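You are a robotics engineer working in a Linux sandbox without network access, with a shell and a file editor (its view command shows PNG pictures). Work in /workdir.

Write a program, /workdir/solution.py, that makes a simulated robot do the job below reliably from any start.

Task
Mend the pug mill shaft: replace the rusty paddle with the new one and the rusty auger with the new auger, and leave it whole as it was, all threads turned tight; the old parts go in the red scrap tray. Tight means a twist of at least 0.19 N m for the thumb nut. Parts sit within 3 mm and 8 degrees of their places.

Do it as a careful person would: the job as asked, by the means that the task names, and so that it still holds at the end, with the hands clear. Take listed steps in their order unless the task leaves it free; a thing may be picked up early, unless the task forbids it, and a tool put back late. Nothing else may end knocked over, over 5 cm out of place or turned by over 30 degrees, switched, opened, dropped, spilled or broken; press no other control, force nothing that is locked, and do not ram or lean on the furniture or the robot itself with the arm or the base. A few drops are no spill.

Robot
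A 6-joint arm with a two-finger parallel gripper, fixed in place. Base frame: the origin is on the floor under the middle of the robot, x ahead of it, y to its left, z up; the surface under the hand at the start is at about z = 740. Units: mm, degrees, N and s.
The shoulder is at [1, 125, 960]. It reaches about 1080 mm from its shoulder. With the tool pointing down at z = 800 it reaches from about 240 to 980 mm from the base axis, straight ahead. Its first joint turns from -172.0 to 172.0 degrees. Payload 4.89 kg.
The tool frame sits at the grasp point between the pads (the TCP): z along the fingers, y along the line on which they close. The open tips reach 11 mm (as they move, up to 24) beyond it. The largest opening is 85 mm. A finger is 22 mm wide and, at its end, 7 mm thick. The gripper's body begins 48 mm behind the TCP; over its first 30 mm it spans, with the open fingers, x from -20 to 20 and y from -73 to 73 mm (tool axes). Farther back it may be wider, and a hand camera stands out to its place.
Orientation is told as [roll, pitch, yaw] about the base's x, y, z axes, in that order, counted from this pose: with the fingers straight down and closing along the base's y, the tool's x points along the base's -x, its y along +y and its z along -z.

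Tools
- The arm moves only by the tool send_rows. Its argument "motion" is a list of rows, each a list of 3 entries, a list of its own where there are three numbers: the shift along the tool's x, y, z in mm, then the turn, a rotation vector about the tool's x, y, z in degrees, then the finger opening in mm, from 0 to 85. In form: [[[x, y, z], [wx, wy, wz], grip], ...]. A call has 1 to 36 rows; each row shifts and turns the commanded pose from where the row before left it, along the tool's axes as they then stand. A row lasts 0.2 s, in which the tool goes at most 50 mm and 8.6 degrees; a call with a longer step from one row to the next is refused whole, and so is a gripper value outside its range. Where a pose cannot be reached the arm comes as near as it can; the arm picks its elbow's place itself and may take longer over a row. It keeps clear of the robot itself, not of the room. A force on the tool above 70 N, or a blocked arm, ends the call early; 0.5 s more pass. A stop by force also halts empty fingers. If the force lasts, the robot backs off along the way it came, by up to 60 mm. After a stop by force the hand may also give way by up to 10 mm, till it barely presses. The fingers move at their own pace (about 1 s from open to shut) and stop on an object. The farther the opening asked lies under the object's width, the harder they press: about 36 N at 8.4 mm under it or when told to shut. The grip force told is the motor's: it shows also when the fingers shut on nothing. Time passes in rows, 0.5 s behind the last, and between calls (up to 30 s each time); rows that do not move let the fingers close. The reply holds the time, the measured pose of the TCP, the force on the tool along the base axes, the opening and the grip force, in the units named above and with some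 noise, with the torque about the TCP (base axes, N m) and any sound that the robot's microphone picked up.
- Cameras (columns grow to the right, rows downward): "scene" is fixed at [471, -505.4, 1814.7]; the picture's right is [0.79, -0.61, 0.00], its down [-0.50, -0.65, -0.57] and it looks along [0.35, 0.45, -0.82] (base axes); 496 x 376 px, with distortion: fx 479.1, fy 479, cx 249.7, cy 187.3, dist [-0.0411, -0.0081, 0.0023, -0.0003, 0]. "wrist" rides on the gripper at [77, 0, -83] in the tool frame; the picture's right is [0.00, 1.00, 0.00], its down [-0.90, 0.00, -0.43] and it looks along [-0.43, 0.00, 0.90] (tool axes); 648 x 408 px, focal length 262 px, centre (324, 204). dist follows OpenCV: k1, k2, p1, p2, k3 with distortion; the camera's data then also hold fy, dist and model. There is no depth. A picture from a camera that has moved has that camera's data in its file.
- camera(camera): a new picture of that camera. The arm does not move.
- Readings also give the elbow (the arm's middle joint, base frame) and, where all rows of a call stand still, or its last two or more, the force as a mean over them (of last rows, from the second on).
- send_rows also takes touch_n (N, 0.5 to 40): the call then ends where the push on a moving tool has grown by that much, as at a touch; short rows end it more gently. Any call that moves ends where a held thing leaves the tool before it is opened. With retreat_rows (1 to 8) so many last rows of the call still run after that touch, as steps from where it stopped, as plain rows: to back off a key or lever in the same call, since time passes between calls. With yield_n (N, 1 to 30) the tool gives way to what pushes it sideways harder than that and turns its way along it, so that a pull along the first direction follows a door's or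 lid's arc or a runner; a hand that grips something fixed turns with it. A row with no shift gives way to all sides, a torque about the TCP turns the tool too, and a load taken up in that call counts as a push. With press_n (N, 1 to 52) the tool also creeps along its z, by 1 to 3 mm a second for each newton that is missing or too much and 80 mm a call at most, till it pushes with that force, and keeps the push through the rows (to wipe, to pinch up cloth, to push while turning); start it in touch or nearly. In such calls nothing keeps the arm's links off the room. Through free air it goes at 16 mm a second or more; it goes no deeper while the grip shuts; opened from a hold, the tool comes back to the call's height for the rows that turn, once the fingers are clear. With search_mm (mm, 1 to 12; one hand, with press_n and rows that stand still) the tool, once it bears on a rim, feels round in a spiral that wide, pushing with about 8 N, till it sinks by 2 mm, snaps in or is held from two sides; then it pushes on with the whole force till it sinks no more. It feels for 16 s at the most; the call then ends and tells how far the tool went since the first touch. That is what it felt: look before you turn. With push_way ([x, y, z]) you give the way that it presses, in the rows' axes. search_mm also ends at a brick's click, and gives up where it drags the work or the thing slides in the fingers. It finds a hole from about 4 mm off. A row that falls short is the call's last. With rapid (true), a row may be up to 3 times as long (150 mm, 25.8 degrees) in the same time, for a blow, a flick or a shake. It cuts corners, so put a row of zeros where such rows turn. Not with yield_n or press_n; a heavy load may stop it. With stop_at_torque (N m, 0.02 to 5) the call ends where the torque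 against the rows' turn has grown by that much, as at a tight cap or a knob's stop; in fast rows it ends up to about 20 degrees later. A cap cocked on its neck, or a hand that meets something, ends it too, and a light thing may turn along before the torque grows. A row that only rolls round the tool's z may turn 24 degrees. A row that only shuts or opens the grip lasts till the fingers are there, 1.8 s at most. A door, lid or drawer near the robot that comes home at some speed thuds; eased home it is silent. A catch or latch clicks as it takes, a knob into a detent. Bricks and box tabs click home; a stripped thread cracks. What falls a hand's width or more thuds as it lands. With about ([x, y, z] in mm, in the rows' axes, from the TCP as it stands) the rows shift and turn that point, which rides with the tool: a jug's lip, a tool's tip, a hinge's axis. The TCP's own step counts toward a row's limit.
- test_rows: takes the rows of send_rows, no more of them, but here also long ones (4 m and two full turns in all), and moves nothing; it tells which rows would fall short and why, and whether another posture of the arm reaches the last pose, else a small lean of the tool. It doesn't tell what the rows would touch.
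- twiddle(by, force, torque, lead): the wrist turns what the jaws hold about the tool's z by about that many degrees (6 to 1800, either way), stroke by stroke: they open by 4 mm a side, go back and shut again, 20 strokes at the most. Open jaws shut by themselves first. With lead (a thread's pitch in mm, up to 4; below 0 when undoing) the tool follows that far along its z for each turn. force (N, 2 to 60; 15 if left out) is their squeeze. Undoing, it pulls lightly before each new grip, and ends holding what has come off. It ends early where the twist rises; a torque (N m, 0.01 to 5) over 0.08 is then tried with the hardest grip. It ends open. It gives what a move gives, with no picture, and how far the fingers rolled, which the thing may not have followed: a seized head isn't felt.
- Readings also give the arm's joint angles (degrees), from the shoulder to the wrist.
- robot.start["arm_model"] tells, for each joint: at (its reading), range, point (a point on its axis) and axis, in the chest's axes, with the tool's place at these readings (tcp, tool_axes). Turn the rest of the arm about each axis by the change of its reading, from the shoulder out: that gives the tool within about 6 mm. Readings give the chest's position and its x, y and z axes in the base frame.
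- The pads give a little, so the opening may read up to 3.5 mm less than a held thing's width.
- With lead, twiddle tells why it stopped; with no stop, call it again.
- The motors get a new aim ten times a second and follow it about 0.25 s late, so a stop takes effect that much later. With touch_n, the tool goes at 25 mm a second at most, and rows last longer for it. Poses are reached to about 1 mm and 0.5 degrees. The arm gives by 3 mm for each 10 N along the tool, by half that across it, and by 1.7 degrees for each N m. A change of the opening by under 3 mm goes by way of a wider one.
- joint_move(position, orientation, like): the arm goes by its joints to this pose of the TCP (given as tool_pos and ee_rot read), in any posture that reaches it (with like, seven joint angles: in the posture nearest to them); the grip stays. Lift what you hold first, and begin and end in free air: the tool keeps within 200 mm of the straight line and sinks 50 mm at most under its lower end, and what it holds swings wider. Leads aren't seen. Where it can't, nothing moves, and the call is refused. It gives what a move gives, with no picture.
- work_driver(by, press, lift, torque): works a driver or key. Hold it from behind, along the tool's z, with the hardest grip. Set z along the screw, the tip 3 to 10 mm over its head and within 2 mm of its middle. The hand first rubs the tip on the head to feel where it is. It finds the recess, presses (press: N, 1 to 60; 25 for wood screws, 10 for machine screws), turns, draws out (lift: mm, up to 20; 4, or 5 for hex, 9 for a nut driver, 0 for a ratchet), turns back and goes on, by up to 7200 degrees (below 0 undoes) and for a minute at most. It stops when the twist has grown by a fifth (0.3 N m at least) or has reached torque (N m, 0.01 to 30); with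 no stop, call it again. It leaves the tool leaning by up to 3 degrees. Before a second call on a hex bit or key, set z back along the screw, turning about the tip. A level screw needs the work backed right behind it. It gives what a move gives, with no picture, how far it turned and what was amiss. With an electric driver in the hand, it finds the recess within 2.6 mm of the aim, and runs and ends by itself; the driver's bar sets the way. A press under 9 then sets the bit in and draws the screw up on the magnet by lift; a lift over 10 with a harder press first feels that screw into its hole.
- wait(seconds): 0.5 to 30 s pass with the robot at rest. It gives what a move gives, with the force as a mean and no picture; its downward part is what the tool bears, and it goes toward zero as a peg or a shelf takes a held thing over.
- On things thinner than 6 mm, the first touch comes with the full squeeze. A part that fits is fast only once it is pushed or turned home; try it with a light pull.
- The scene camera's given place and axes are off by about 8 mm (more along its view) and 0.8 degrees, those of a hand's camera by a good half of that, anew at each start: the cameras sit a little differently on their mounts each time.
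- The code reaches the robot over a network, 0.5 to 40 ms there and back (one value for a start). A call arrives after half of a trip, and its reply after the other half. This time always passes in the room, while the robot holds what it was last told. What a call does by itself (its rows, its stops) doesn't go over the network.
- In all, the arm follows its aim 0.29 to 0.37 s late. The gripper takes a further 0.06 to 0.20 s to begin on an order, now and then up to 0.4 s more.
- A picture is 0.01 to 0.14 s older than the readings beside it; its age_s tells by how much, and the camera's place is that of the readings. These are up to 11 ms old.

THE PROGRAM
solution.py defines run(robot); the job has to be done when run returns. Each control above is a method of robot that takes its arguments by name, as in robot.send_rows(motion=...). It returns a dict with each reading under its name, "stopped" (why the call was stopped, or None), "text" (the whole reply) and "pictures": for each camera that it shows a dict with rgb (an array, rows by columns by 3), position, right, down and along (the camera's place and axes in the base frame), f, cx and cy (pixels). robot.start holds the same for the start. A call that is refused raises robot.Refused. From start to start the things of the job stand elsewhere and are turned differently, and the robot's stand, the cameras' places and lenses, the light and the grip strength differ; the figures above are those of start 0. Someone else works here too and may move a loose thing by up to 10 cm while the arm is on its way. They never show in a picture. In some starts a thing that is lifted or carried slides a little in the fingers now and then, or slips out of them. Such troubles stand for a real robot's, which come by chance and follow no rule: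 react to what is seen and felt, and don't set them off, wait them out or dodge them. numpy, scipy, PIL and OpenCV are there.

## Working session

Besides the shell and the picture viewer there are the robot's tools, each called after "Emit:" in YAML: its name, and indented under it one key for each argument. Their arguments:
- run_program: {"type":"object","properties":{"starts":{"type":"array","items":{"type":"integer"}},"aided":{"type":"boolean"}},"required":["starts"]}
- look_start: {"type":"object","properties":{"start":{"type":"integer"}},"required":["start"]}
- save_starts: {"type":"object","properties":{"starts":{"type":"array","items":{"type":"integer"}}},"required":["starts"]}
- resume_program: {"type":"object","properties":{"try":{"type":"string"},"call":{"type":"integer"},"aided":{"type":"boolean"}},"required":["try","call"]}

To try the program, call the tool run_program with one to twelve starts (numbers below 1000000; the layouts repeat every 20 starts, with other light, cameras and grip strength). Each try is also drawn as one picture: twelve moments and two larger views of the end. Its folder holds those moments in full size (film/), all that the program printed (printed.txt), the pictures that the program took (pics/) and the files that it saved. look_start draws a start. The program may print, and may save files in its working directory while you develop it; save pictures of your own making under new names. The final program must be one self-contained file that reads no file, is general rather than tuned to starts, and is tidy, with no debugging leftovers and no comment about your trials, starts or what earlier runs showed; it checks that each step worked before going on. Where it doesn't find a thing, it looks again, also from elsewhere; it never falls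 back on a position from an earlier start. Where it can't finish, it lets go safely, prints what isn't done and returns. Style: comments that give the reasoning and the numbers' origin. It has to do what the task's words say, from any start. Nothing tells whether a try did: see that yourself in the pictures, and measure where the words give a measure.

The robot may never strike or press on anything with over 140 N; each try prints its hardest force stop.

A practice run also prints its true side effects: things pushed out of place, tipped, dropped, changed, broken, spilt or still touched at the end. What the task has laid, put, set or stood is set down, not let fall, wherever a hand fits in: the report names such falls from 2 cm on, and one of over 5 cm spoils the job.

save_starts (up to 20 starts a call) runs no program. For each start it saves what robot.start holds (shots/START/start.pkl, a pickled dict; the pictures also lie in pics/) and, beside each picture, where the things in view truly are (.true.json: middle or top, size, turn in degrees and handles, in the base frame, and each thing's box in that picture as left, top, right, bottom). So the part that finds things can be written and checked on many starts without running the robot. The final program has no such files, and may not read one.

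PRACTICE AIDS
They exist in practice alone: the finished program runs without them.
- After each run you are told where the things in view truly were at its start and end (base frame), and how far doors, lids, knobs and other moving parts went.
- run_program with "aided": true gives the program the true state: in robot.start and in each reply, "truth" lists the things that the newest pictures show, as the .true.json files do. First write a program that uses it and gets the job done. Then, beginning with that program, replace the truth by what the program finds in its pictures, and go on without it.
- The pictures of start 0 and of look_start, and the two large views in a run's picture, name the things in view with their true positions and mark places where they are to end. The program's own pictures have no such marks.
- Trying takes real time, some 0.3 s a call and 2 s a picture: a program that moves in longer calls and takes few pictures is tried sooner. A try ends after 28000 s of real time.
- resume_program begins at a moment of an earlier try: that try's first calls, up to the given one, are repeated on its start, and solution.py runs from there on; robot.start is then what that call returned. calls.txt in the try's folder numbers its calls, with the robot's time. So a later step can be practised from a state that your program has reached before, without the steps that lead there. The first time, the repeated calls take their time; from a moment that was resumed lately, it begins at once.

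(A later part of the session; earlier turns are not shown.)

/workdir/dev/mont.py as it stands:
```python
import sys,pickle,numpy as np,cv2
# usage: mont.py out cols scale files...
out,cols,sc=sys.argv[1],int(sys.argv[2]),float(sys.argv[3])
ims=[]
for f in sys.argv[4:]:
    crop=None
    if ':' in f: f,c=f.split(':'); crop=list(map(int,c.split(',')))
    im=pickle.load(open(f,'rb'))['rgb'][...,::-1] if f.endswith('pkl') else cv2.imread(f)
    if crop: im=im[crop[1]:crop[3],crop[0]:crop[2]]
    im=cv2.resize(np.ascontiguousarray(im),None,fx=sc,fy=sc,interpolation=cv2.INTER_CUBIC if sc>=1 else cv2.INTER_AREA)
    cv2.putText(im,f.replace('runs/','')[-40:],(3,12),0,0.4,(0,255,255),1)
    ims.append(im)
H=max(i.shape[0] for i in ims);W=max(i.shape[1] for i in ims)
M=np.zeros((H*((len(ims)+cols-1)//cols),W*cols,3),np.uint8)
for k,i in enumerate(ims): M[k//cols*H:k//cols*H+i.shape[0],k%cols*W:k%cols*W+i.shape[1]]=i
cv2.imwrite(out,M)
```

View /workdir/pics/v.png

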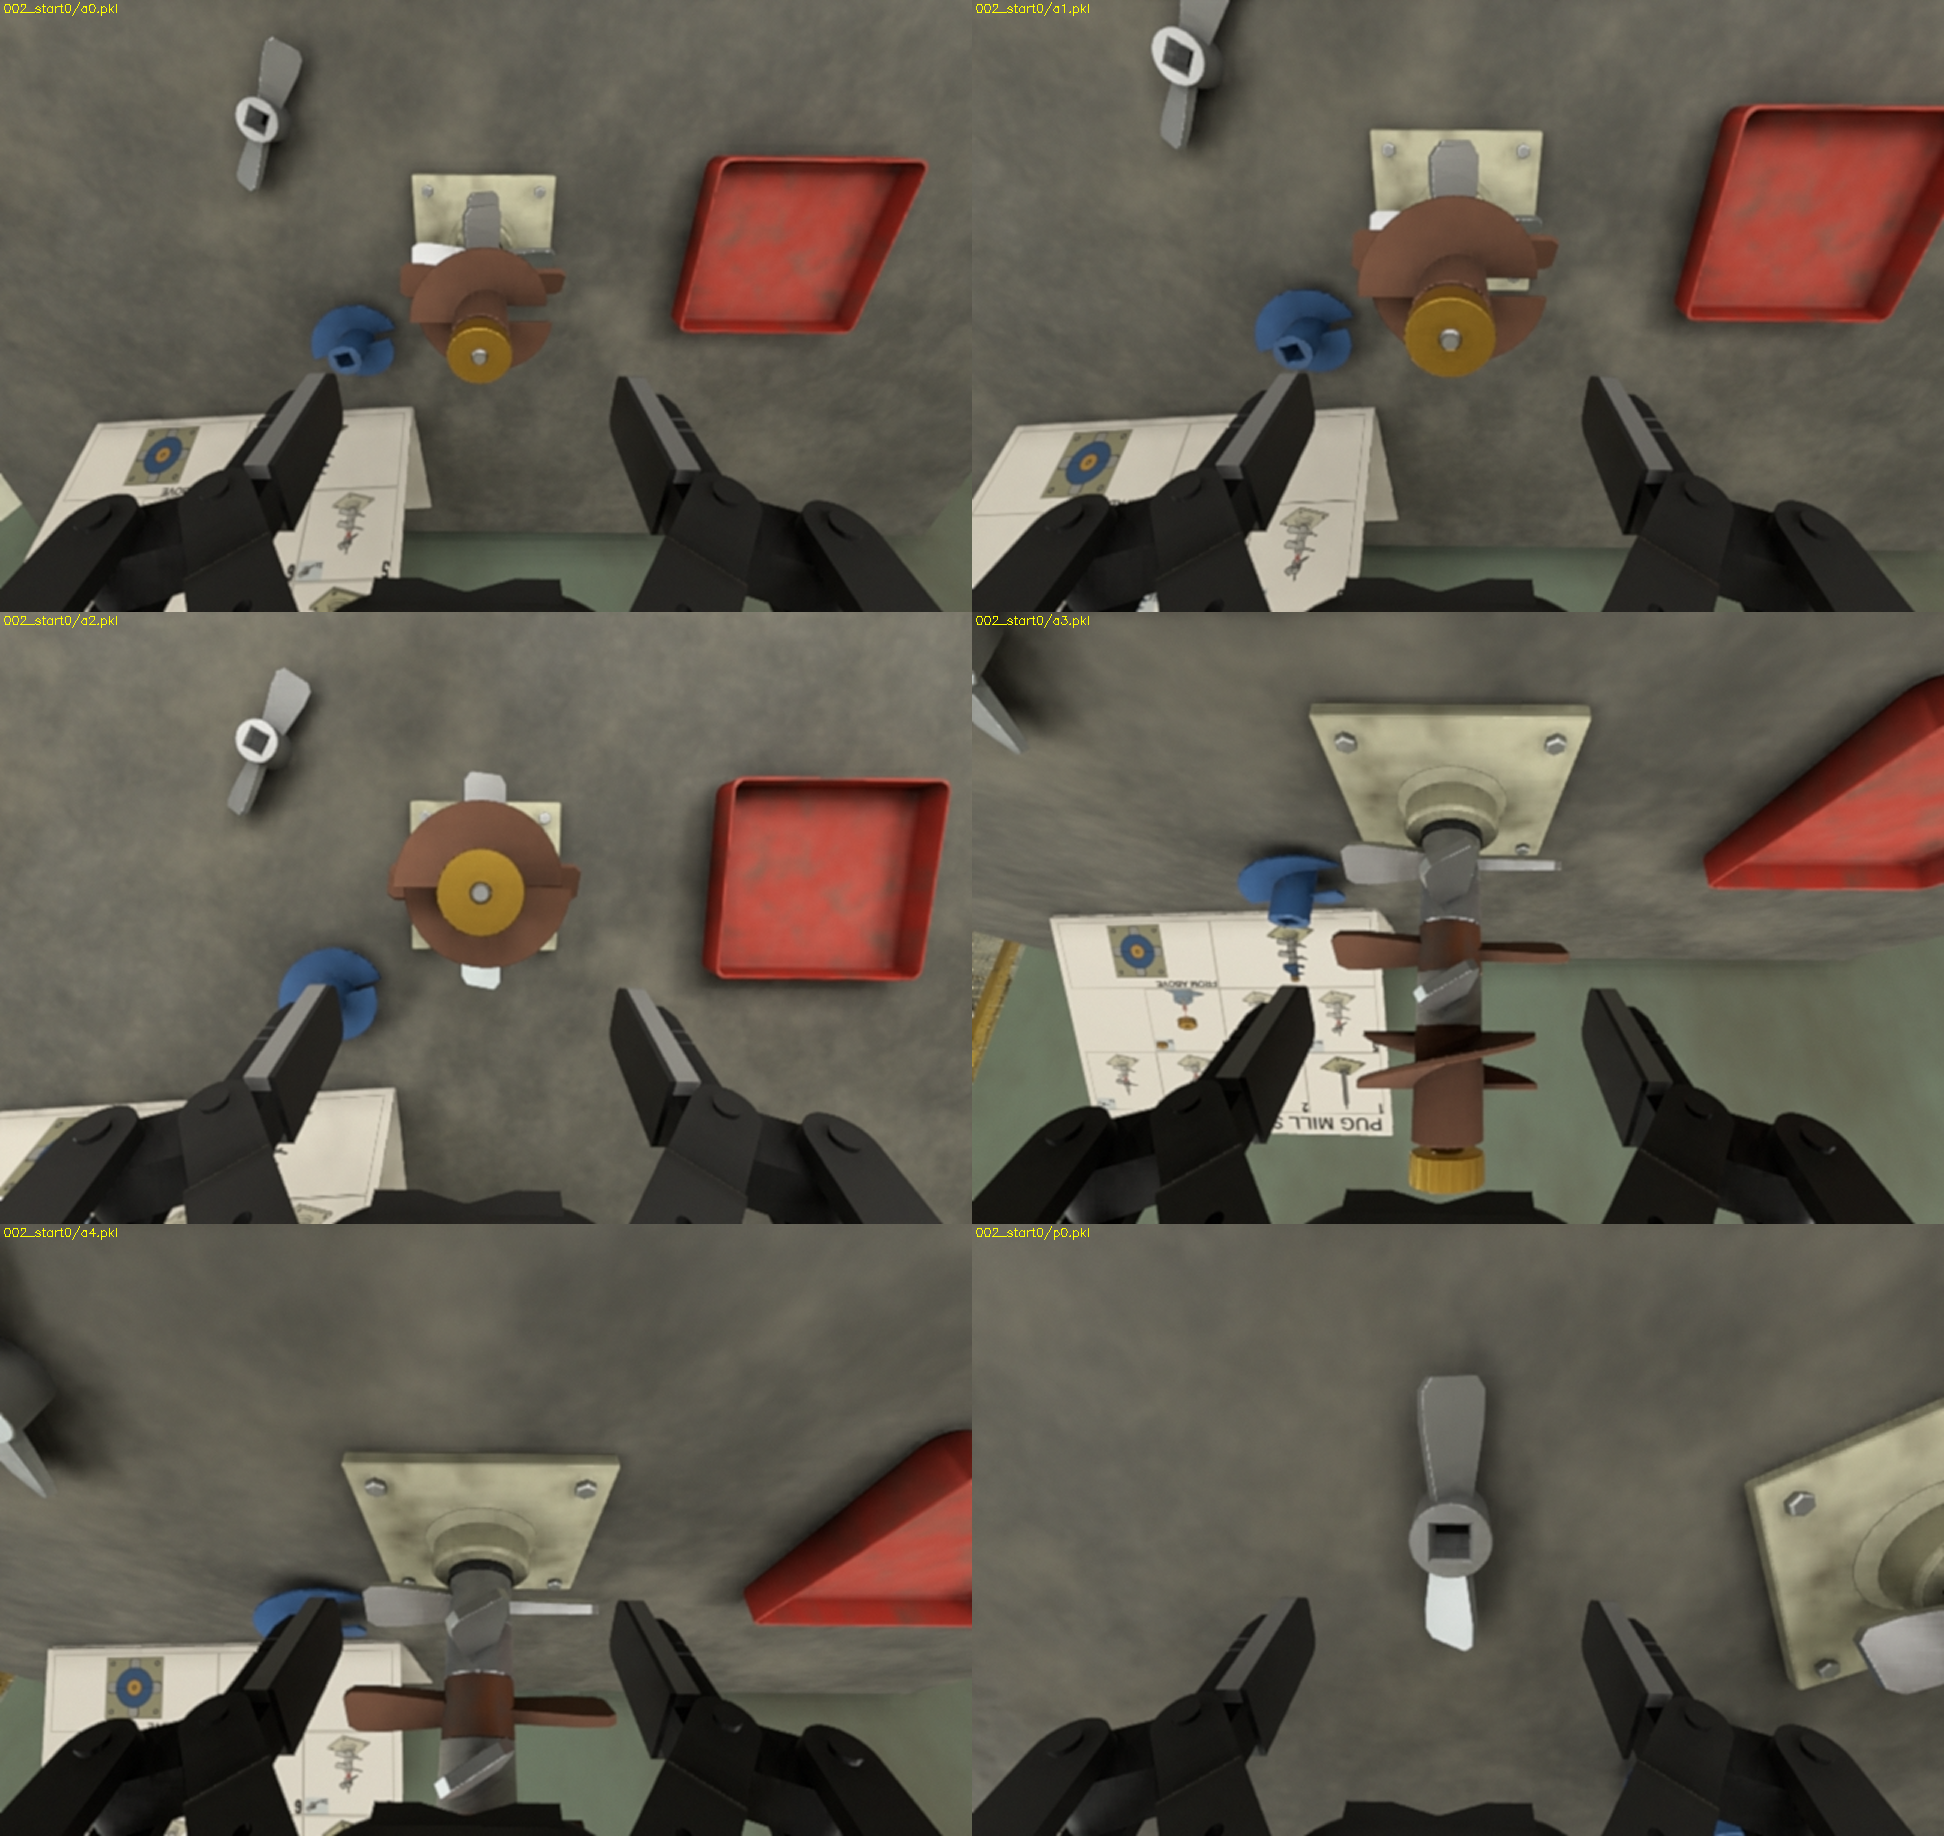

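View /workdir/pics/v2.png

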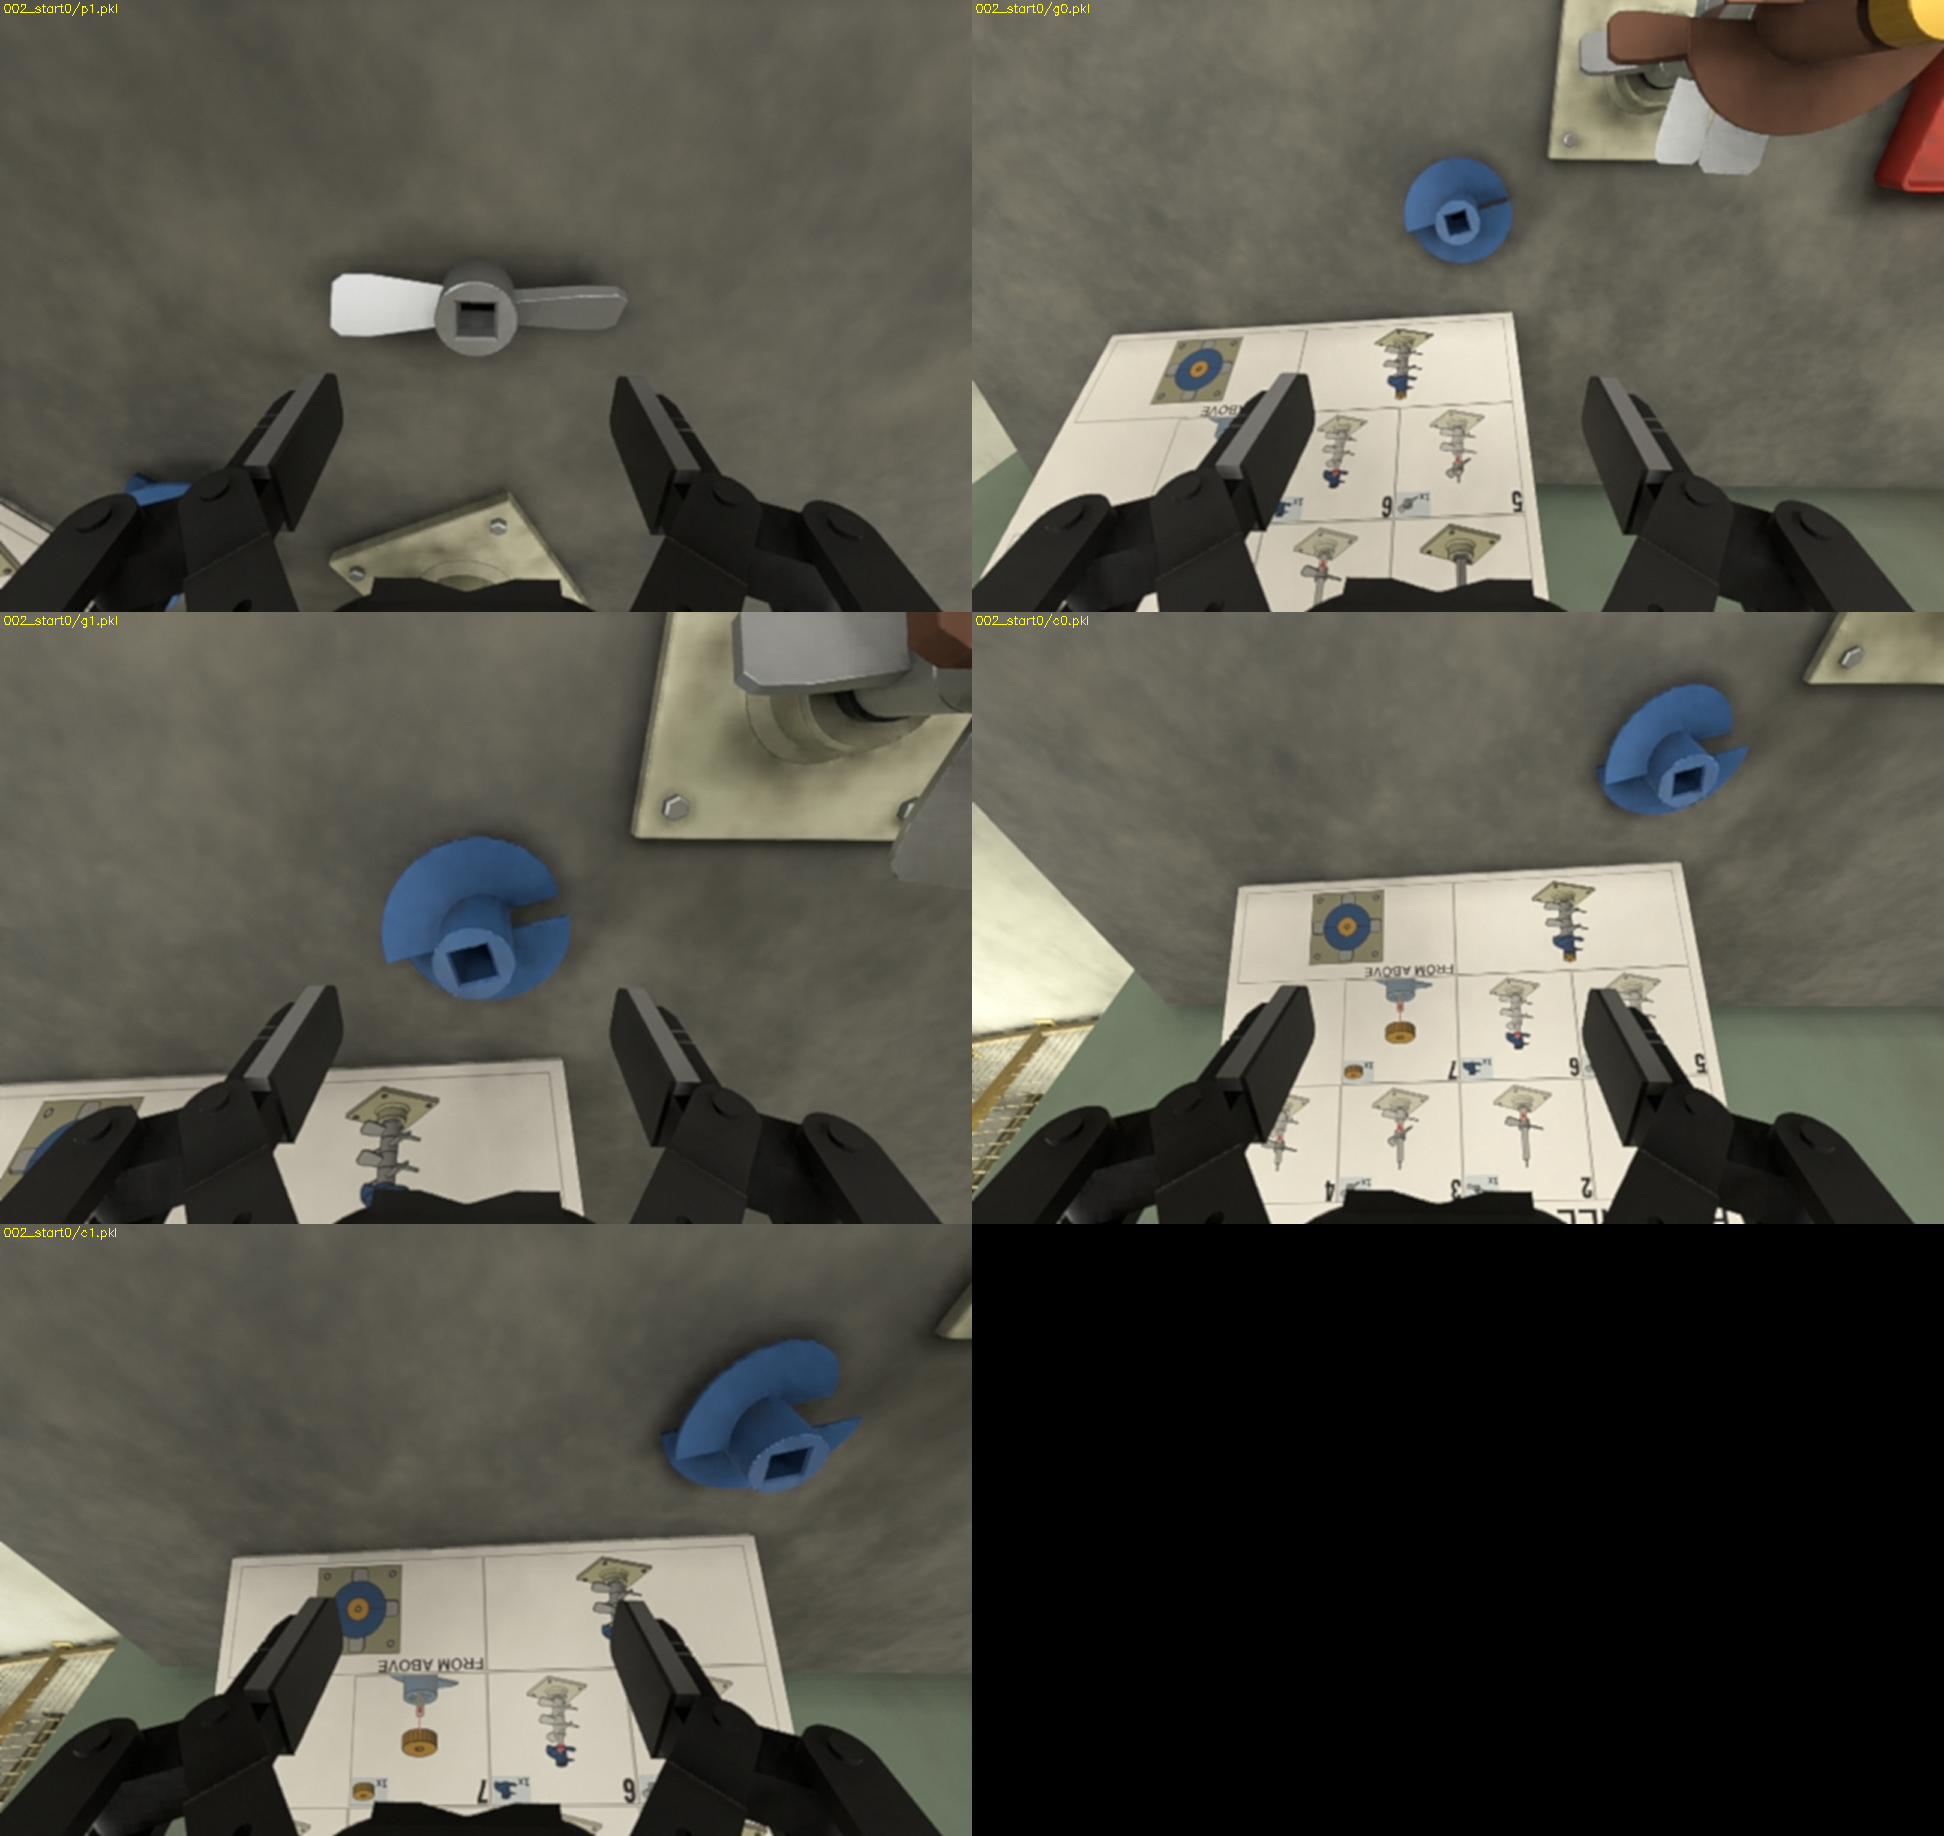

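```bash
cd /workdir; ls runs/002_start0/film; python3 -c "
from PIL import Image
import glob
for f in sorted(glob.glob('runs/002_start0/film/*'))+['runs/002_start0/film.png']: print(f,Image.open(f).size)"
```

```text
00_0s.png
01_6s.png
02_6s.png
03_12s.png
04_12s.png
05_18s.png
06_18s.png
07_24s.png
08_24s.png
09_28s.png
10_28s.png
11_28s.png
runs/002_start0/film/00_0s.png (640, 400)
runs/002_start0/film/01_6s.png (640, 400)
runs/002_start0/film/02_6s.png (640, 400)
runs/002_start0/film/03_12s.png (640, 400)
runs/002_start0/film/04_12s.png (640, 400)
runs/002_start0/film/05_18s.png (640, 400)
runs/002_start0/film/06_18s.png (640, 400)
runs/002_start0/film/07_24s.png (640, 400)
runs/002_start0/film/08_24s.png (640, 400)
runs/002_start0/film/09_28s.png (640, 400)
runs/002_start0/film/10_28s.png (640, 400)
runs/002_start0/film/11_28s.png (640, 400)
runs/002_start0/film.png (1280, 1000)
```

View /workdir/runs/002_start0/film.png

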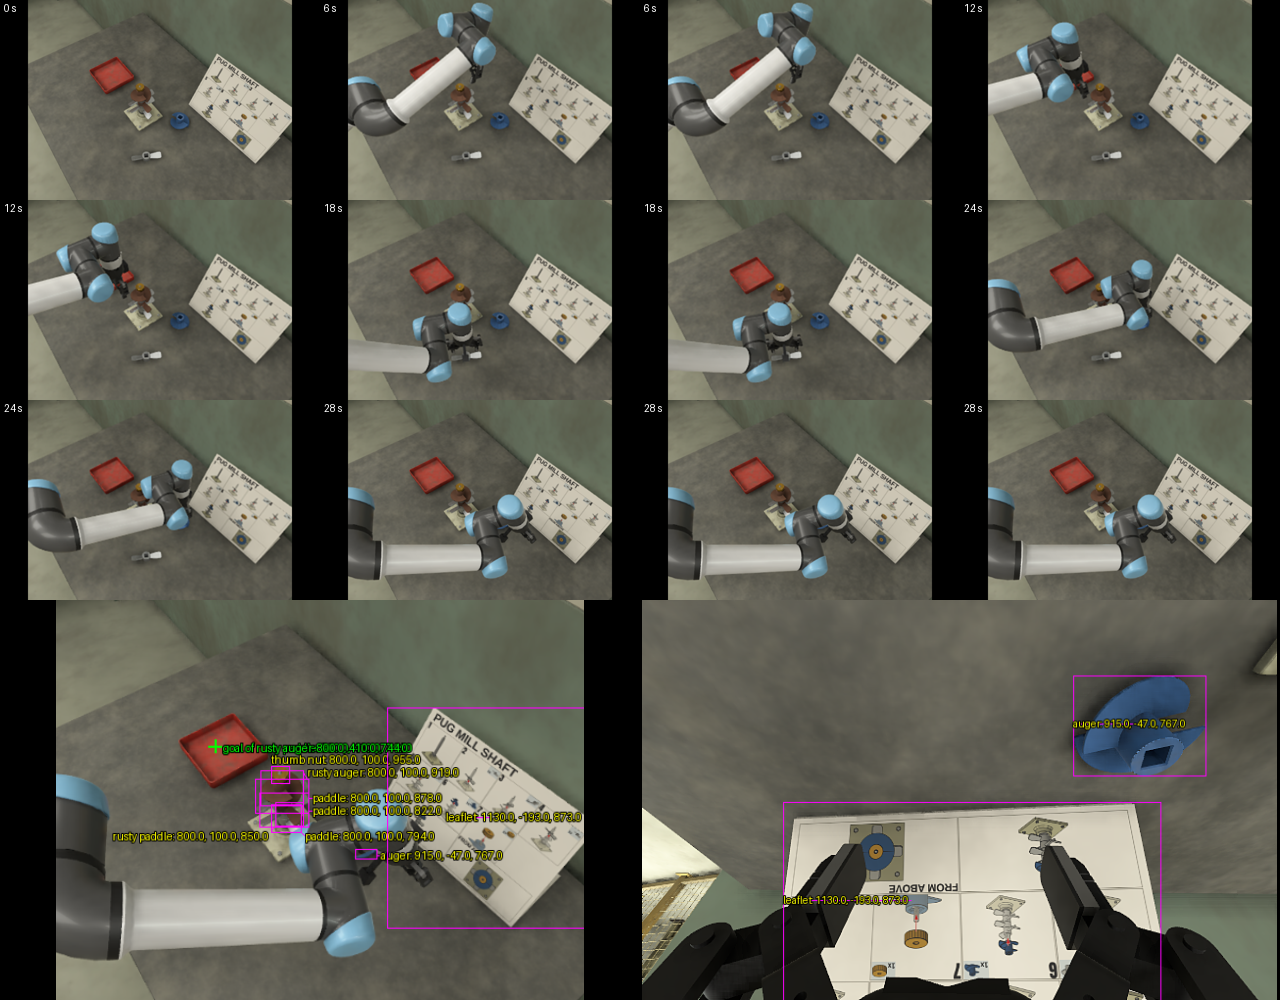

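```bash
cd /workdir; cat > dev/kin0.py <<'E'
import pickle,numpy as np
from scipy.spatial.transform import Rotation as Rot
np.set_printoptions(precision=2,suppress=True,linewidth=150)
for s in (0,1,8,11):
    d=pickle.load(open(f'shots/{s}/start.pkl','rb'));m=d['arm_model']
    P=np.array(m['point']);A=np.array(m['axis']);q=np.array(m['at']);t=np.array(m['tcp']);T=np.array(m['tool_axes']).T
    for i in range(7):
        if not A[i].any(): continue
        R=Rot.from_rotvec(-A[i]/np.linalg.norm(A[i])*q[i],degrees=True).as_matrix()
        for j in range(i+1,7): P[j]=P[i]+R@(P[j]-P[i]);A[j]=R@A[j]
        t=P[i]+R@(t-P[i]);T=R@T
    print(s,m['range'],P.tolist() and np.round(P,1).tolist(),np.round(A,2).tolist(),t,np.round(T,2).tolist(),np.array(m['tcp'])+[0,0,960]-d['tool_pos'])
for s in range(20):
    d=pickle.load(open(f'shots/{s}/start.pkl','rb'));w=d['pictures']['wrist']
    print(s,w['position']-d['tool_pos'],w['along'],w['right'],w.get('dist'))
E
python3 dev/kin0.py | head -12
cat > dev/base.py <<'E'
import numpy as np, pickle, json
from scipy.spatial.transform import Rotation as Rot
np.set_printoptions(precision=2,suppress=True,linewidth=200)
R0=np.diag([-1.,1.,-1.])
def rpy2R(r): return Rot.from_euler('xyz',r,degrees=True).as_matrix()@R0
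def R2rpy(R): return Rot.from_matrix(R@R0).as_euler('xyz',degrees=True)
def down(yaw,pitch=0): return rpy2R([0,pitch,yaw])
class Arm:
    def __init__(s,robot):
        s.r=robot; s.n=0; s.take(robot.start); s.grip=85 if robot.start['width']>80 else None
        s.sync()
    def sync(s): s.cp=s.p.copy(); s.cR=s.R.copy()
    def take(s,o):
        s.o=o; s.p=np.array(o['tool_pos'],float); s.R=rpy2R(o['ee_rot']); return o
    def rows(s,p,R,grip,step=45,turn=8):
        d=np.asarray(p,float)-s.cp; w=Rot.from_matrix(s.cR.T@R).as_rotvec(degrees=True)
        n=int(max(1,np.ceil(np.linalg.norm(d)/step),np.ceil(np.linalg.norm(w)/turn)))
        out=[];Rc=s.cR.copy()
        for i in range(n):
            out.append([list(map(float,Rc.T@d/n)),list(map(float,w/n)),float(grip)])
            Rc=Rc@Rot.from_rotvec(w/n,degrees=True).as_matrix()
        return out
    def send(s,rows,tag='',**k):
        o=s.take(s.r.send_rows(motion=rows,**k)); s.log(tag); return o
    def log(s,tag=''):
        o=s.o
        extra=[l for l in o['text'].split('\n') if l.split(':')[0] not in('t','tool_pos','ee_rot','contact_force','moment','width','grasp_force','joint angles','elbow','chest position','chest axes',"joints allow a turn about the tool's z of")]
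        print(tag,'t',o['t'],o['tool_pos'],'e',np.round(s.p-s.cp,1),np.round(Rot.from_matrix(s.R@s.cR.T).as_rotvec(degrees=True),1),'F',o['contact_force'],'M',o['moment'],'w',o['width'],o['grasp_force'],o['stopped'] or '',extra or '')
    def move(s,p=None,R=None,grip=None,step=45,turn=8,still=0,**k):
        if grip is not None: s.grip=grip
        p=s.cp if p is None else np.array(p,float); R=s.cR if R is None else R
        rows=s.rows(p,R,s.grip,step,turn)
        rows+=[[[0,0,0],[0,0,0],s.grip]]*still
        s.cp=p;s.cR=R
        for i in range(0,len(rows),36):
            o=s.send(rows[i:i+36],**k)
            if o['stopped']: s.sync(); break
        return o
    def fix(s,p,R,n=2):
        for i in range(n):
            s.move(s.cp+np.array(p)-s.p,R@s.R.T@s.cR,still=1,tag='fix')
    def hand(s,g,n=1,**k):
        s.grip=g; return s.send([[[0,0,0],[0,0,0],g]]*n,**k)
    def snap(s,name,cam='wrist'):
        o=s.r.camera(camera=cam); pic=dict(o['pictures'][cam]); pic['tool_pos']=s.p; pic['tool_R']=s.R; pic['truth']=o.get('truth'); pic['width']=s.o['width']
        pickle.dump(pic,open(f'{name}.pkl','wb')); s.truth=o.get('truth'); return o
    def tr(s,*names):
        for t in s.truth or []:
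            if t['name'] in names: print('   TRUE',t['name'],t['centre'],t['yaw'],t['tilt'],t['foot_top_z'])
E
cat > dev/e2.py <<'E'
def run(robot):
    a=Arm(robot)
    sc=robot.start['pictures']['scene']
    y=np.array(sc['along']); z=np.array(sc['right']); x=np.cross(y,z)
    R=np.array([x,y,z]).T
    p=np.array(sc['position'])+y*400+z*80
    o=a.take(robot.joint_move(position=p.tolist(),orientation=R2rpy(R).tolist())); a.sync(); a.log('jm'); print(o['joint angles'])
    a.snap('side85','scene'); a.hand(36); a.snap('side36','scene');a.snap('w36')
    a.move(None,R@Rot.from_rotvec([0,0,90],degrees=True).as_matrix()); a.snap('front36','scene')
    a.hand(85);a.snap('front85','scene')
    o=a.take(robot.joint_move(position=[600,100,1100],orientation=[0,0,0],like=robot.start['joint angles'])); a.cp=np.array([600,100,1100.]);a.cR=down(0); a.log('jm')
    a.move([800,100,1020],down(0)); a.move(still=3); a.move(still=3)
    a.move([900,100,1020]); a.move([800,100,1020]); a.move(still=3)
    a.move([800,200,1020]); a.move([800,100,1020]); a.move(still=3)
    for i in range(4): a.move(a.cp+[0,.5,0])
    for i in range(4): a.move(a.cp+[0,-.5,0])
    for i in range(4): a.move(a.cp+[.5,0,0])
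    for i in range(4): a.move(a.cp+[-.5,0,0])
    a.move([800,100,990],grip=55)
    a.move([800,100,966]); a.fix([800,100,966],down(0),3)
    a.snap('n0')
    o=a.take(robot.twiddle(by=-720,force=30,lead=-1.25)); a.log('tw'); print(o.keys()); a.snap('n1'); a.tr('thumb nut')
E
cat dev/base.py dev/e2.py > solution.py
```

```text
0 [[-170.0, 170.0], [-95.0, 112.0], [0.0, 0.0], [2.0, 164.0], [-66.0, 273.0], [-170.0, 170.0], [-175.0, 175.0]] [[60.0, 0.0, 0.0], [60.0, 138.0, 0.0], [60.0, 138.0, 0.0], [60.0, 7.0, 425.0], [60.0, 7.0, 816.9], [60.0, 134.0, 816.9], [160.0, 234.0, 816.9]] [[0.0, 0.0, 1.0], [0.0, 1.0, 0.0], [0.0, 0.0, 0.0], [0.0, 1.0, 0.0], [-0.0, -1.0, -0.0], [-1.0, 0.0, -0.0], [0.0, 1.0, -0.0]] [160.02 376.01 816.9 ] [[-1.0, -0.0, 0.0], [0.0, 0.0, 1.0], [-0.0, 1.0, -0.0]] [ 0.1 -0.1  0. ]
1 [[-170.0, 170.0], [-95.0, 112.0], [0.0, 0.0], [2.0, 164.0], [-66.0, 273.0], [-170.0, 170.0], [-175.0, 175.0]] [[60.0, 0.0, 0.0], [60.0, 138.0, 0.0], [60.0, 138.0, 0.0], [60.0, 7.0, 425.0], [60.0, 7.0, 817.1], [60.0, 134.0, 817.1], [159.9, 234.0, 817.1]] [[0.0, 0.0, 1.0], [0.0, 1.0, 0.0], [0.0, 0.0, 0.0], [0.0, 1.0, -0.0], [-0.0, -1.0, -0.0], [-1.0, 0.0, 0.0], [0.0, 1.0, 0.0]] [159.92 376.09 817.06] [[-1.0, -0.0, 0.0], [0.0, 0.0, 1.0], [-0.0, 1.0, 0.0]] [0.  0.2 0. ]
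8 [[-170.0, 170.0], [-95.0, 112.0], [0.0, 0.0], [2.0, 164.0], [-66.0, 273.0], [-170.0, 170.0], [-175.0, 175.0]] [[60.0, 0.0, 0.0], [60.0, 138.0, 0.0], [60.0, 138.0, 0.0], [60.0, 7.0, 425.0], [60.1, 7.0, 817.0], [60.0, 134.0, 817.0], [160.1, 234.0, 817.0]] [[0.0, 0.0, 1.0], [0.0, 1.0, 0.0], [0.0, 0.0, 0.0], [0.0, 1.0, 0.0], [-0.0, -1.0, -0.0], [-1.0, 0.0, 0.0], [0.0, 1.0, -0.0]] [160.12 375.97 817.05] [[-1.0, 0.0, 0.0], [0.0, 0.0, 1.0], [0.0, 1.0, -0.0]] [ 0.1  0.  -0.1]
11 [[-170.0, 170.0], [-95.0, 112.0], [0.0, 0.0], [2.0, 164.0], [-66.0, 273.0], [-170.0, 170.0], [-175.0, 175.0]] [[60.0, 0.0, 0.0], [60.0, 138.0, 0.0], [60.0, 138.0, 0.0], [59.9, 7.0, 425.0], [59.9, 6.9, 817.0], [59.9, 134.0, 817.0], [159.9, 234.0, 817.1]] [[0.0, 0.0, 1.0], [-0.0, 1.0, 0.0], [0.0, 0.0, 0.0], [-0.0, 1.0, -0.0], [0.0, -1.0, -0.0], [-1.0, -0.0, -0.0], [-0.0, 1.0, 0.0]] [159.91 375.97 817.11] [[-1.0, -0.0, -0.0], [-0.0, -0.0, 1.0], [-0.0, 1.0, 0.0]] [ 0.  -0.1  0. ]
0 [-77.   -0.7  83.3] [ 0.43 -0.   -0.9 ] [ 0.  1. -0.] None
1 [-76.7   0.3  83.1] [ 0.43 -0.   -0.9 ] [-0.  1. -0.] None
2 [-77.3  -0.1  83.3] [ 0.43 -0.   -0.9 ] [-0.  1. -0.] None
3 [-76.8  -0.5  83.4] [ 0.43  0.   -0.9 ] [-0.  1.  0.] None
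4 [-77.1   0.2  83.2] [ 0.43 -0.   -0.9 ] [ 0.  1. -0.] None
5 [-77.3   0.7  83.1] [ 0.43  0.   -0.9 ] [-0.  1.  0.] None
6 [-76.7   0.   83.1] [ 0.43 -0.   -0.9 ] [0. 1. 0.] None
7 [-76.7   0.   83. ] [ 0.43 -0.   -0.9 ] [ 0.  1. -0.] None
```

Emit:
run_program:
  starts: [0]
  aided: true

```text
start 0: the program ran to its end; ended at 112 s after 43 calls; force stops 0; side effects: none; picture: runs/003_start0/film.png
truly, at the start (base frame, mm): paddle middle [800.0, 100.0, 794.0], turned -90.0 degrees; paddle middle [800.0, 100.0, 822.0], turned 0.0 degrees; paddle middle [683.0, -99.0, 754.0], turned 152.0 degrees; paddle middle [800.0, 100.0, 878.0], turned 0.0 degrees; auger middle [915.0, -47.0, 767.0], turned -73.0 degrees; thumb nut middle [800.0, 100.0, 955.0], turned -90.0 degrees; rusty paddle middle [800.0, 100.0, 850.0], turned -90.0 degrees; rusty auger middle [800.0, 100.0, 919.0], turned -90.0 degrees; red scrap tray top [800.0, 410.0, 744.0], turned -90.0 degrees
truly, at the end (base frame, mm): paddle middle [800.0, 100.0, 794.0], turned -90.0 degrees; paddle middle [800.0, 100.0, 822.0], turned 0.0 degrees; paddle middle [683.0, -99.0, 754.0], turned 152.0 degrees; paddle middle [800.0, 100.0, 878.0], turned 0.0 degrees; auger middle [915.0, -47.0, 767.0], turned -73.0 degrees; thumb nut middle [800.0, 100.0, 957.0], turned 165.0 degrees; rusty paddle middle [800.0, 100.0, 850.0], turned -90.0 degrees; rusty auger middle [800.0, 100.0, 919.0], turned -86.0 degrees; red scrap tray top [800.0, 410.0, 744.0], turned -90.0 degrees; scrap tray middle [800.0, 410.0, 755.0], turned -90.0 degrees
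0.1 0.9 0.8] [-0.1  0.1 -0.1] F [0.1, -0.8, 0.0] M [-0.02, 0.0, 0.0] w 84.9 0.1  
 t 32.0 [799.5, 101.5, 1020.9] e [-0.5  0.5  0.9] [-0.1  0.1 -0.1] F [0.8, -0.6, -1.3] M [0.0, -0.01, 0.04] w 84.9 0.2  
 t 33.1 [799.6, 100.9, 1020.9] e [-0.4  0.4  0.9] [-0.1  0.1 -0.1] F [0.4, -0.8, 0.1] M [0.0, -0.03, 0.01] w 84.9 0.0  
 t 33.9 [799.6, 100.5, 1020.9] e [-0.4  0.5  0.9] [-0.1  0.1 -0.1] F [0.8, -0.4, -0.2] M [0.0, -0.03, -0.02] w 84.9 0.0  
 t 34.8 [800.4, 99.8, 1019.9] e [-0.1 -0.2 -0.1] [-0.1  0.1 -0.1] F [-0.1, 0.4, 0.5] M [0.01, 0.0, 0.04] w 84.9 0.1  
 t 35.7 [800.3, 99.9, 1020.9] e [-0.7 -0.1  0.9] [-0.1  0.1 -0.1] F [0.9, -0.4, 0.2] M [0.01, -0.02, 0.02] w 84.9 0.0  
 t 36.6 [801.7, 100.0, 1020.7] e [0.2 0.  0.7] [-0.1  0.1 -0.1] F [0.3, -0.1, 0.2] M [0.03, 0.01, -0.02] w 84.9 0.1  
 t 37.4 [802.3, 100.9, 1020.4] e [0.3 0.9 0.4] [-0.1  0.1 -0.1] F [-0.7, 0.5, 0.6] M [-0.01, -0.02, -0.03] w 84.9 0.0  
 t 38.3 [801.9, 99.9, 1020.3] e [ 0.4 -0.1  0.3] [-0.1  0.1 -0.1] F [0.2, -0.3, 0.3] M [-0.01, 0.02, -0.03] w 84.9 0.1  
 t 39.2 [800.8, 99.9, 1020.7] e [-0.2 -0.1  0.7] [-0.1  0.  -0.1] F [0.1, 0.9, -0.4] M [0.01, 0.01, -0.03] w 84.9 0.1  
 t 40.0 [800.7, 99.8, 1019.6] e [ 0.2 -0.2 -0.4] [-0.1  0.1 -0.1] F [0.4, 0.1, 1.0] M [-0.03, -0.02, -0.02] w 84.9 0.1  
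 t 40.9 [799.1, 101.1, 1020.5] e [-0.9  1.1  0.5] [-0.1  0.1 -0.1] F [-0.3, -0.8, 0.8] M [-0.02, 0.05, 0.0] w 84.9 0.1  
 t 42.5 [799.0, 100.9, 989.6] e [-1.   0.9 -0.4] [-0.1  0.1 -0.1] F [-0.3, 0.3, 0.6] M [0.0, 0.0, 0.01] w 54.9 0.1  
 t 43.4 [798.5, 100.2, 965.9] e [-1.5  0.2 -0.1] [-0.1  0.1 -0.1] F [0.3, -0.3, 0.5] M [0.0, 0.01, -0.04] w 54.9 0.0  
fix t 44.4 [800.1, 100.6, 965.5] e [-1.4  0.8 -0.6] [-0.2  0.2 -0.2] F [-0.4, 0.5, -0.7] M [0.02, 0.0, -0.03] w 54.9 0.1  
fix t 45.5 [800.6, 100.1, 966.5] e [-0.8  0.9 -0.1] [0.  0.1 0. ] F [0.0, 0.1, -0.4] M [-0.01, -0.02, -0.03] w 54.9 0.2  
fix t 46.6 [800.1, 99.3, 965.3] e [-0.7  0.2 -0.8] [0.2 0.  0.2] F [-0.3, -0.3, 0.1] M [-0.04, 0.01, -0.01] w 54.9 0.0  
tw t 112.0 [800.1, 100.1, 971.0] e [-0.7  1.   4.9] [  0.7  -0.  150.6] F [-0.3, 0.7, -0.3] M [-0.01, -0.01, 0.0] w 53.9 0.1  ['mean force: [0.01, 0.07, 0.07]', 'fingers rolled: -691.0', 'strokes: 6']
dict_keys(['stopped', 'text', 't', 'tool_pos', 'ee_rot', 'contact_force', 'mean force', 'moment', 'width', 'grasp_force', 'joint angles', 'elbow', 'chest position', 'chest axes', 'fingers rolled', 'strokes', 'truth', 'pictures'])
   TRUE thumb nut [800.0, 100.0, 957.0] 165.0 0 [949.0, 966.0]
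```

```bash
cd /workdir; R=runs/003_start0; head -20 $R/printed.txt | cut -c1-100; python3 dev/mont.py pics/v.png 3 1.2 $R/{side85,side36,front36,front85,w36,n0}.pkl
```

```text
jm t 4.2 [672.5, -372.5, 1486.7] e [0. 0. 0.] [0. 0. 0.] F [-0.3, -1.1, 0.1] M [-0.01, 0.01, 0.04] w
[-44.5, 18.7, 0.0, 36.4, -34.9, -82.9, 124.9]
 t 5.7 [673.6, -371.9, 1486.7] e [1.1 0.6 0. ] [0. 0. 0.] F [0.2, -0.1, -0.2] M [0.02, -0.01, 0.0] w
 t 8.0 [673.5, -371.8, 1486.9] e [1.  0.7 0.2] [-31.3  23.9   0. ] F [1.0, -1.0, 0.0] M [0.01, -0.02
 t 9.7 [673.5, -371.8, 1486.8] e [1.  0.7 0.1] [-31.1  24.4   0.2] F [0.6, -0.7, 0.7] M [0.03, -0.01
jm t 14.2 [600.1, 99.7, 1099.9] e [ 0.1 -0.3 -0.1] [ 0.   0.1 -0.1] F [-0.3, 0.3, -0.9] M [0.0, -0.0
 t 15.8 [800.7, 97.8, 1019.3] e [ 0.7 -2.2 -0.7] [-0.1  0.3 -0.1] F [1.0, -1.1, -0.4] M [0.02, 0.02,
 t 17.3 [800.3, 97.7, 1019.8] e [ 0.3 -2.3 -0.2] [-0.1  0.1 -0.1] F [-0.5, 0.0, 1.0] M [-0.01, 0.0, 
 t 18.8 [800.3, 97.7, 1019.8] e [ 0.3 -2.3 -0.2] [-0.1  0.1 -0.1] F [-0.3, -0.2, 0.0] M [0.03, 0.0, 
 t 20.1 [900.2, 99.8, 1021.0] e [ 0.2 -0.2  1. ] [-0.1  0.1 -0.1] F [0.2, -0.2, 0.3] M [-0.05, 0.0, 
 t 21.3 [799.2, 98.2, 1020.4] e [-0.8 -1.8  0.4] [-0.  -0.1 -0.1] F [-0.2, 0.8, -0.5] M [0.0, -0.02,
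 t 22.8 [798.6, 99.0, 1020.1] e [-1.4 -1.   0.1] [-0.1  0.1 -0.1] F [-0.1, -1.1, -0.1] M [0.0, -0.01
 t 24.1 [798.9, 200.4, 1021.4] e [-1.1  0.4  1.4] [-0.2  0.1 -0.1] F [-0.2, 0.2, -0.7] M [-0.06, -0.
 t 25.3 [798.8, 100.7, 1021.0] e [-1.2  0.7  1. ] [ 0.1 -0.  -0.1] F [0.5, 0.0, -0.1] M [0.0, -0.02,
 t 26.8 [798.9, 100.7, 1020.9] e [-1.1  0.7  0.9] [-0.1  0.1 -0.1] F [0.1, -0.2, 0.0] M [0.01, -0.01
 t 27.7 [799.6, 101.5, 1020.7] e [-0.4  1.   0.7] [-0.1  0.1 -0.1] F [0.2, 0.7, -0.4] M [0.0, -0.01,
 t 28.6 [799.6, 101.5, 1020.7] e [-0.4  0.5  0.7] [-0.1  0.1 -0.1] F [-0.5, 0.3, -0.6] M [-0.03, 0.0
 t 29.4 [799.6, 101.5, 1020.7] e [-0.4  0.   0.7] [-0.1  0.1 -0.1] F [0.6, 0.1, 0.1] M [-0.01, 0.03,
 t 30.3 [800.1, 102.4, 1020.7] e [0.1 0.4 0.7] [-0.1  0.1 -0.1] F [-0.3, -0.2, 0.0] M [-0.02, 0.02, 
 t 31.2 [800.1, 102.4, 1020.8] e [0.1 0.9 0.8] [-0.1  0.1 -0.1] F [0.1, -0.8, 0.0] M [-0.02, 0.0, 0.
```

View /workdir/pics/v.png

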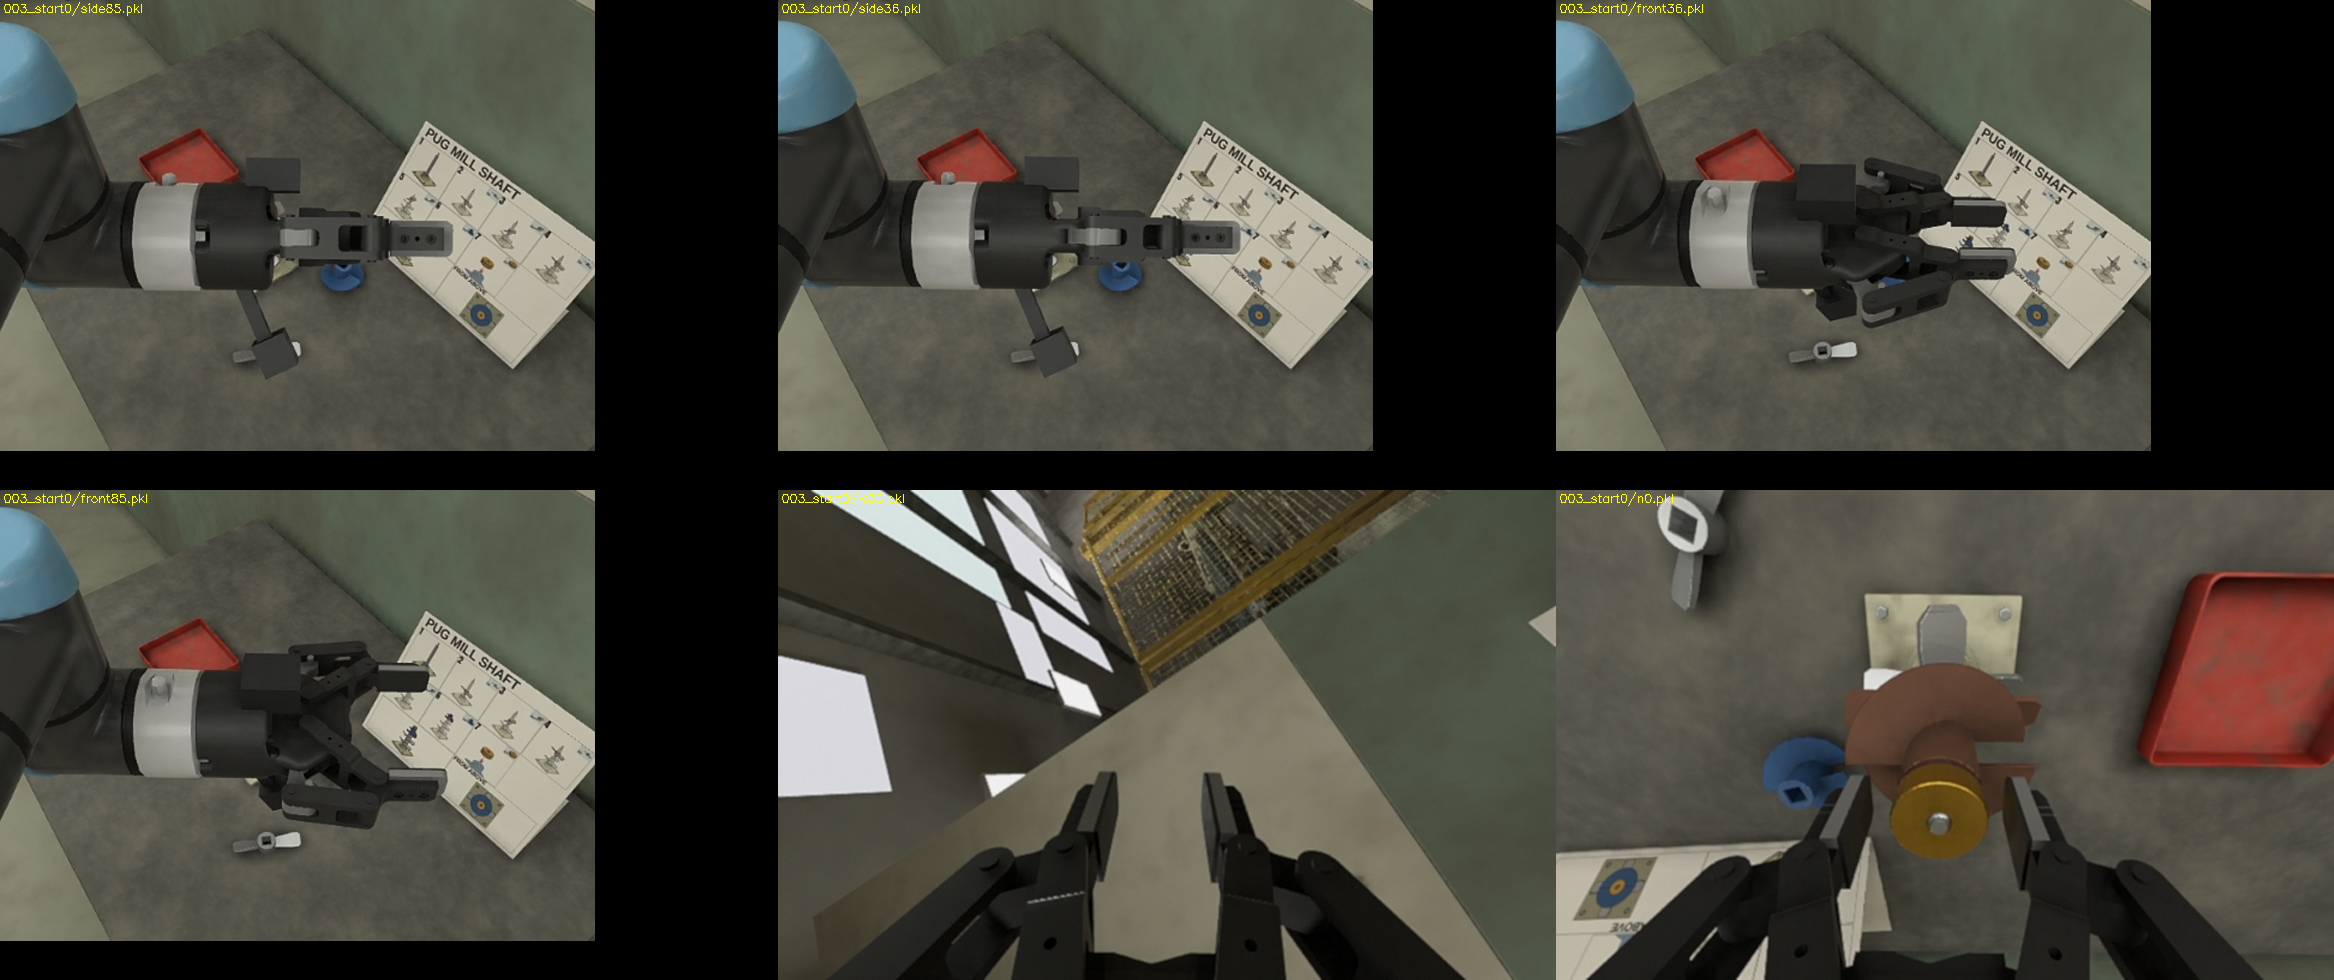

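```bash
cd /workdir; tail -3 runs/003_start0/calls.txt; cat > dev/e3.py <<'E'
import time
def run(robot):
    a=Arm(robot); a.grip=54
    a.move(a.cp+[0,0,3])
    for i in range(6):
        t=time.time()
        o=a.take(robot.twiddle(by=-1080,force=20,lead=-1.25)); a.sync(); a.log('tw'); print('real',time.time()-t); a.snap(f'n{i}'); a.tr('thumb nut')
        if o['width']<40: break
    a.grip=25
    a.move(a.cp+[0,0,30],step=5,touch_n=10); a.snap('nut_held'); a.tr('thumb nut')
    a.move([800,100,1030],down(0)); a.snap('nut_held2'); a.tr('thumb nut')
    o=a.take(robot.wait(seconds=2)); a.log('wait')
    a.move([620,150,1030]); a.move([620,150,780]); a.move([620,150,755],step=2,touch_n=4); a.hand(55); a.move([620,150,840]); a.snap('nut_down'); a.tr('thumb nut')
    a.move([620,150,1030]); a.move([800,100,1030]); a.move([800,100,990]); a.snap('aug_top')
    a.move([800,100,952]); a.fix([800,100,952],down(0),1); a.hand(25,3); a.snap('aug_held'); a.tr('rusty auger')
    a.move(a.cp+[0,0,40],step=5,touch_n=15); a.move(a.cp+[0,0,60],step=5,touch_n=15); a.snap('aug_held2'); a.tr('rusty auger')
    o=a.take(robot.wait(seconds=2)); a.log('wait')
    a.move([800,440,1052]); a.move([800,440,820]); a.move([800,440,795],step=2,touch_n=4); a.hand(55); a.move([800,440,900]);a.snap('aug_down'); a.tr('rusty auger')
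    a.move([800,440,1030],grip=85); a.move([800,100,1030]); a.move([800,100,985]); a.snap('sh0')
    a.move([780,100,985],down(0,-45)); a.move([790,100,945],down(0,-45)); a.snap('sh1')
E
cat dev/base.py dev/e3.py > solution.py
```

```text
41 46.6 s camera
42 112.0 s twiddle
43 112.0 s camera
```

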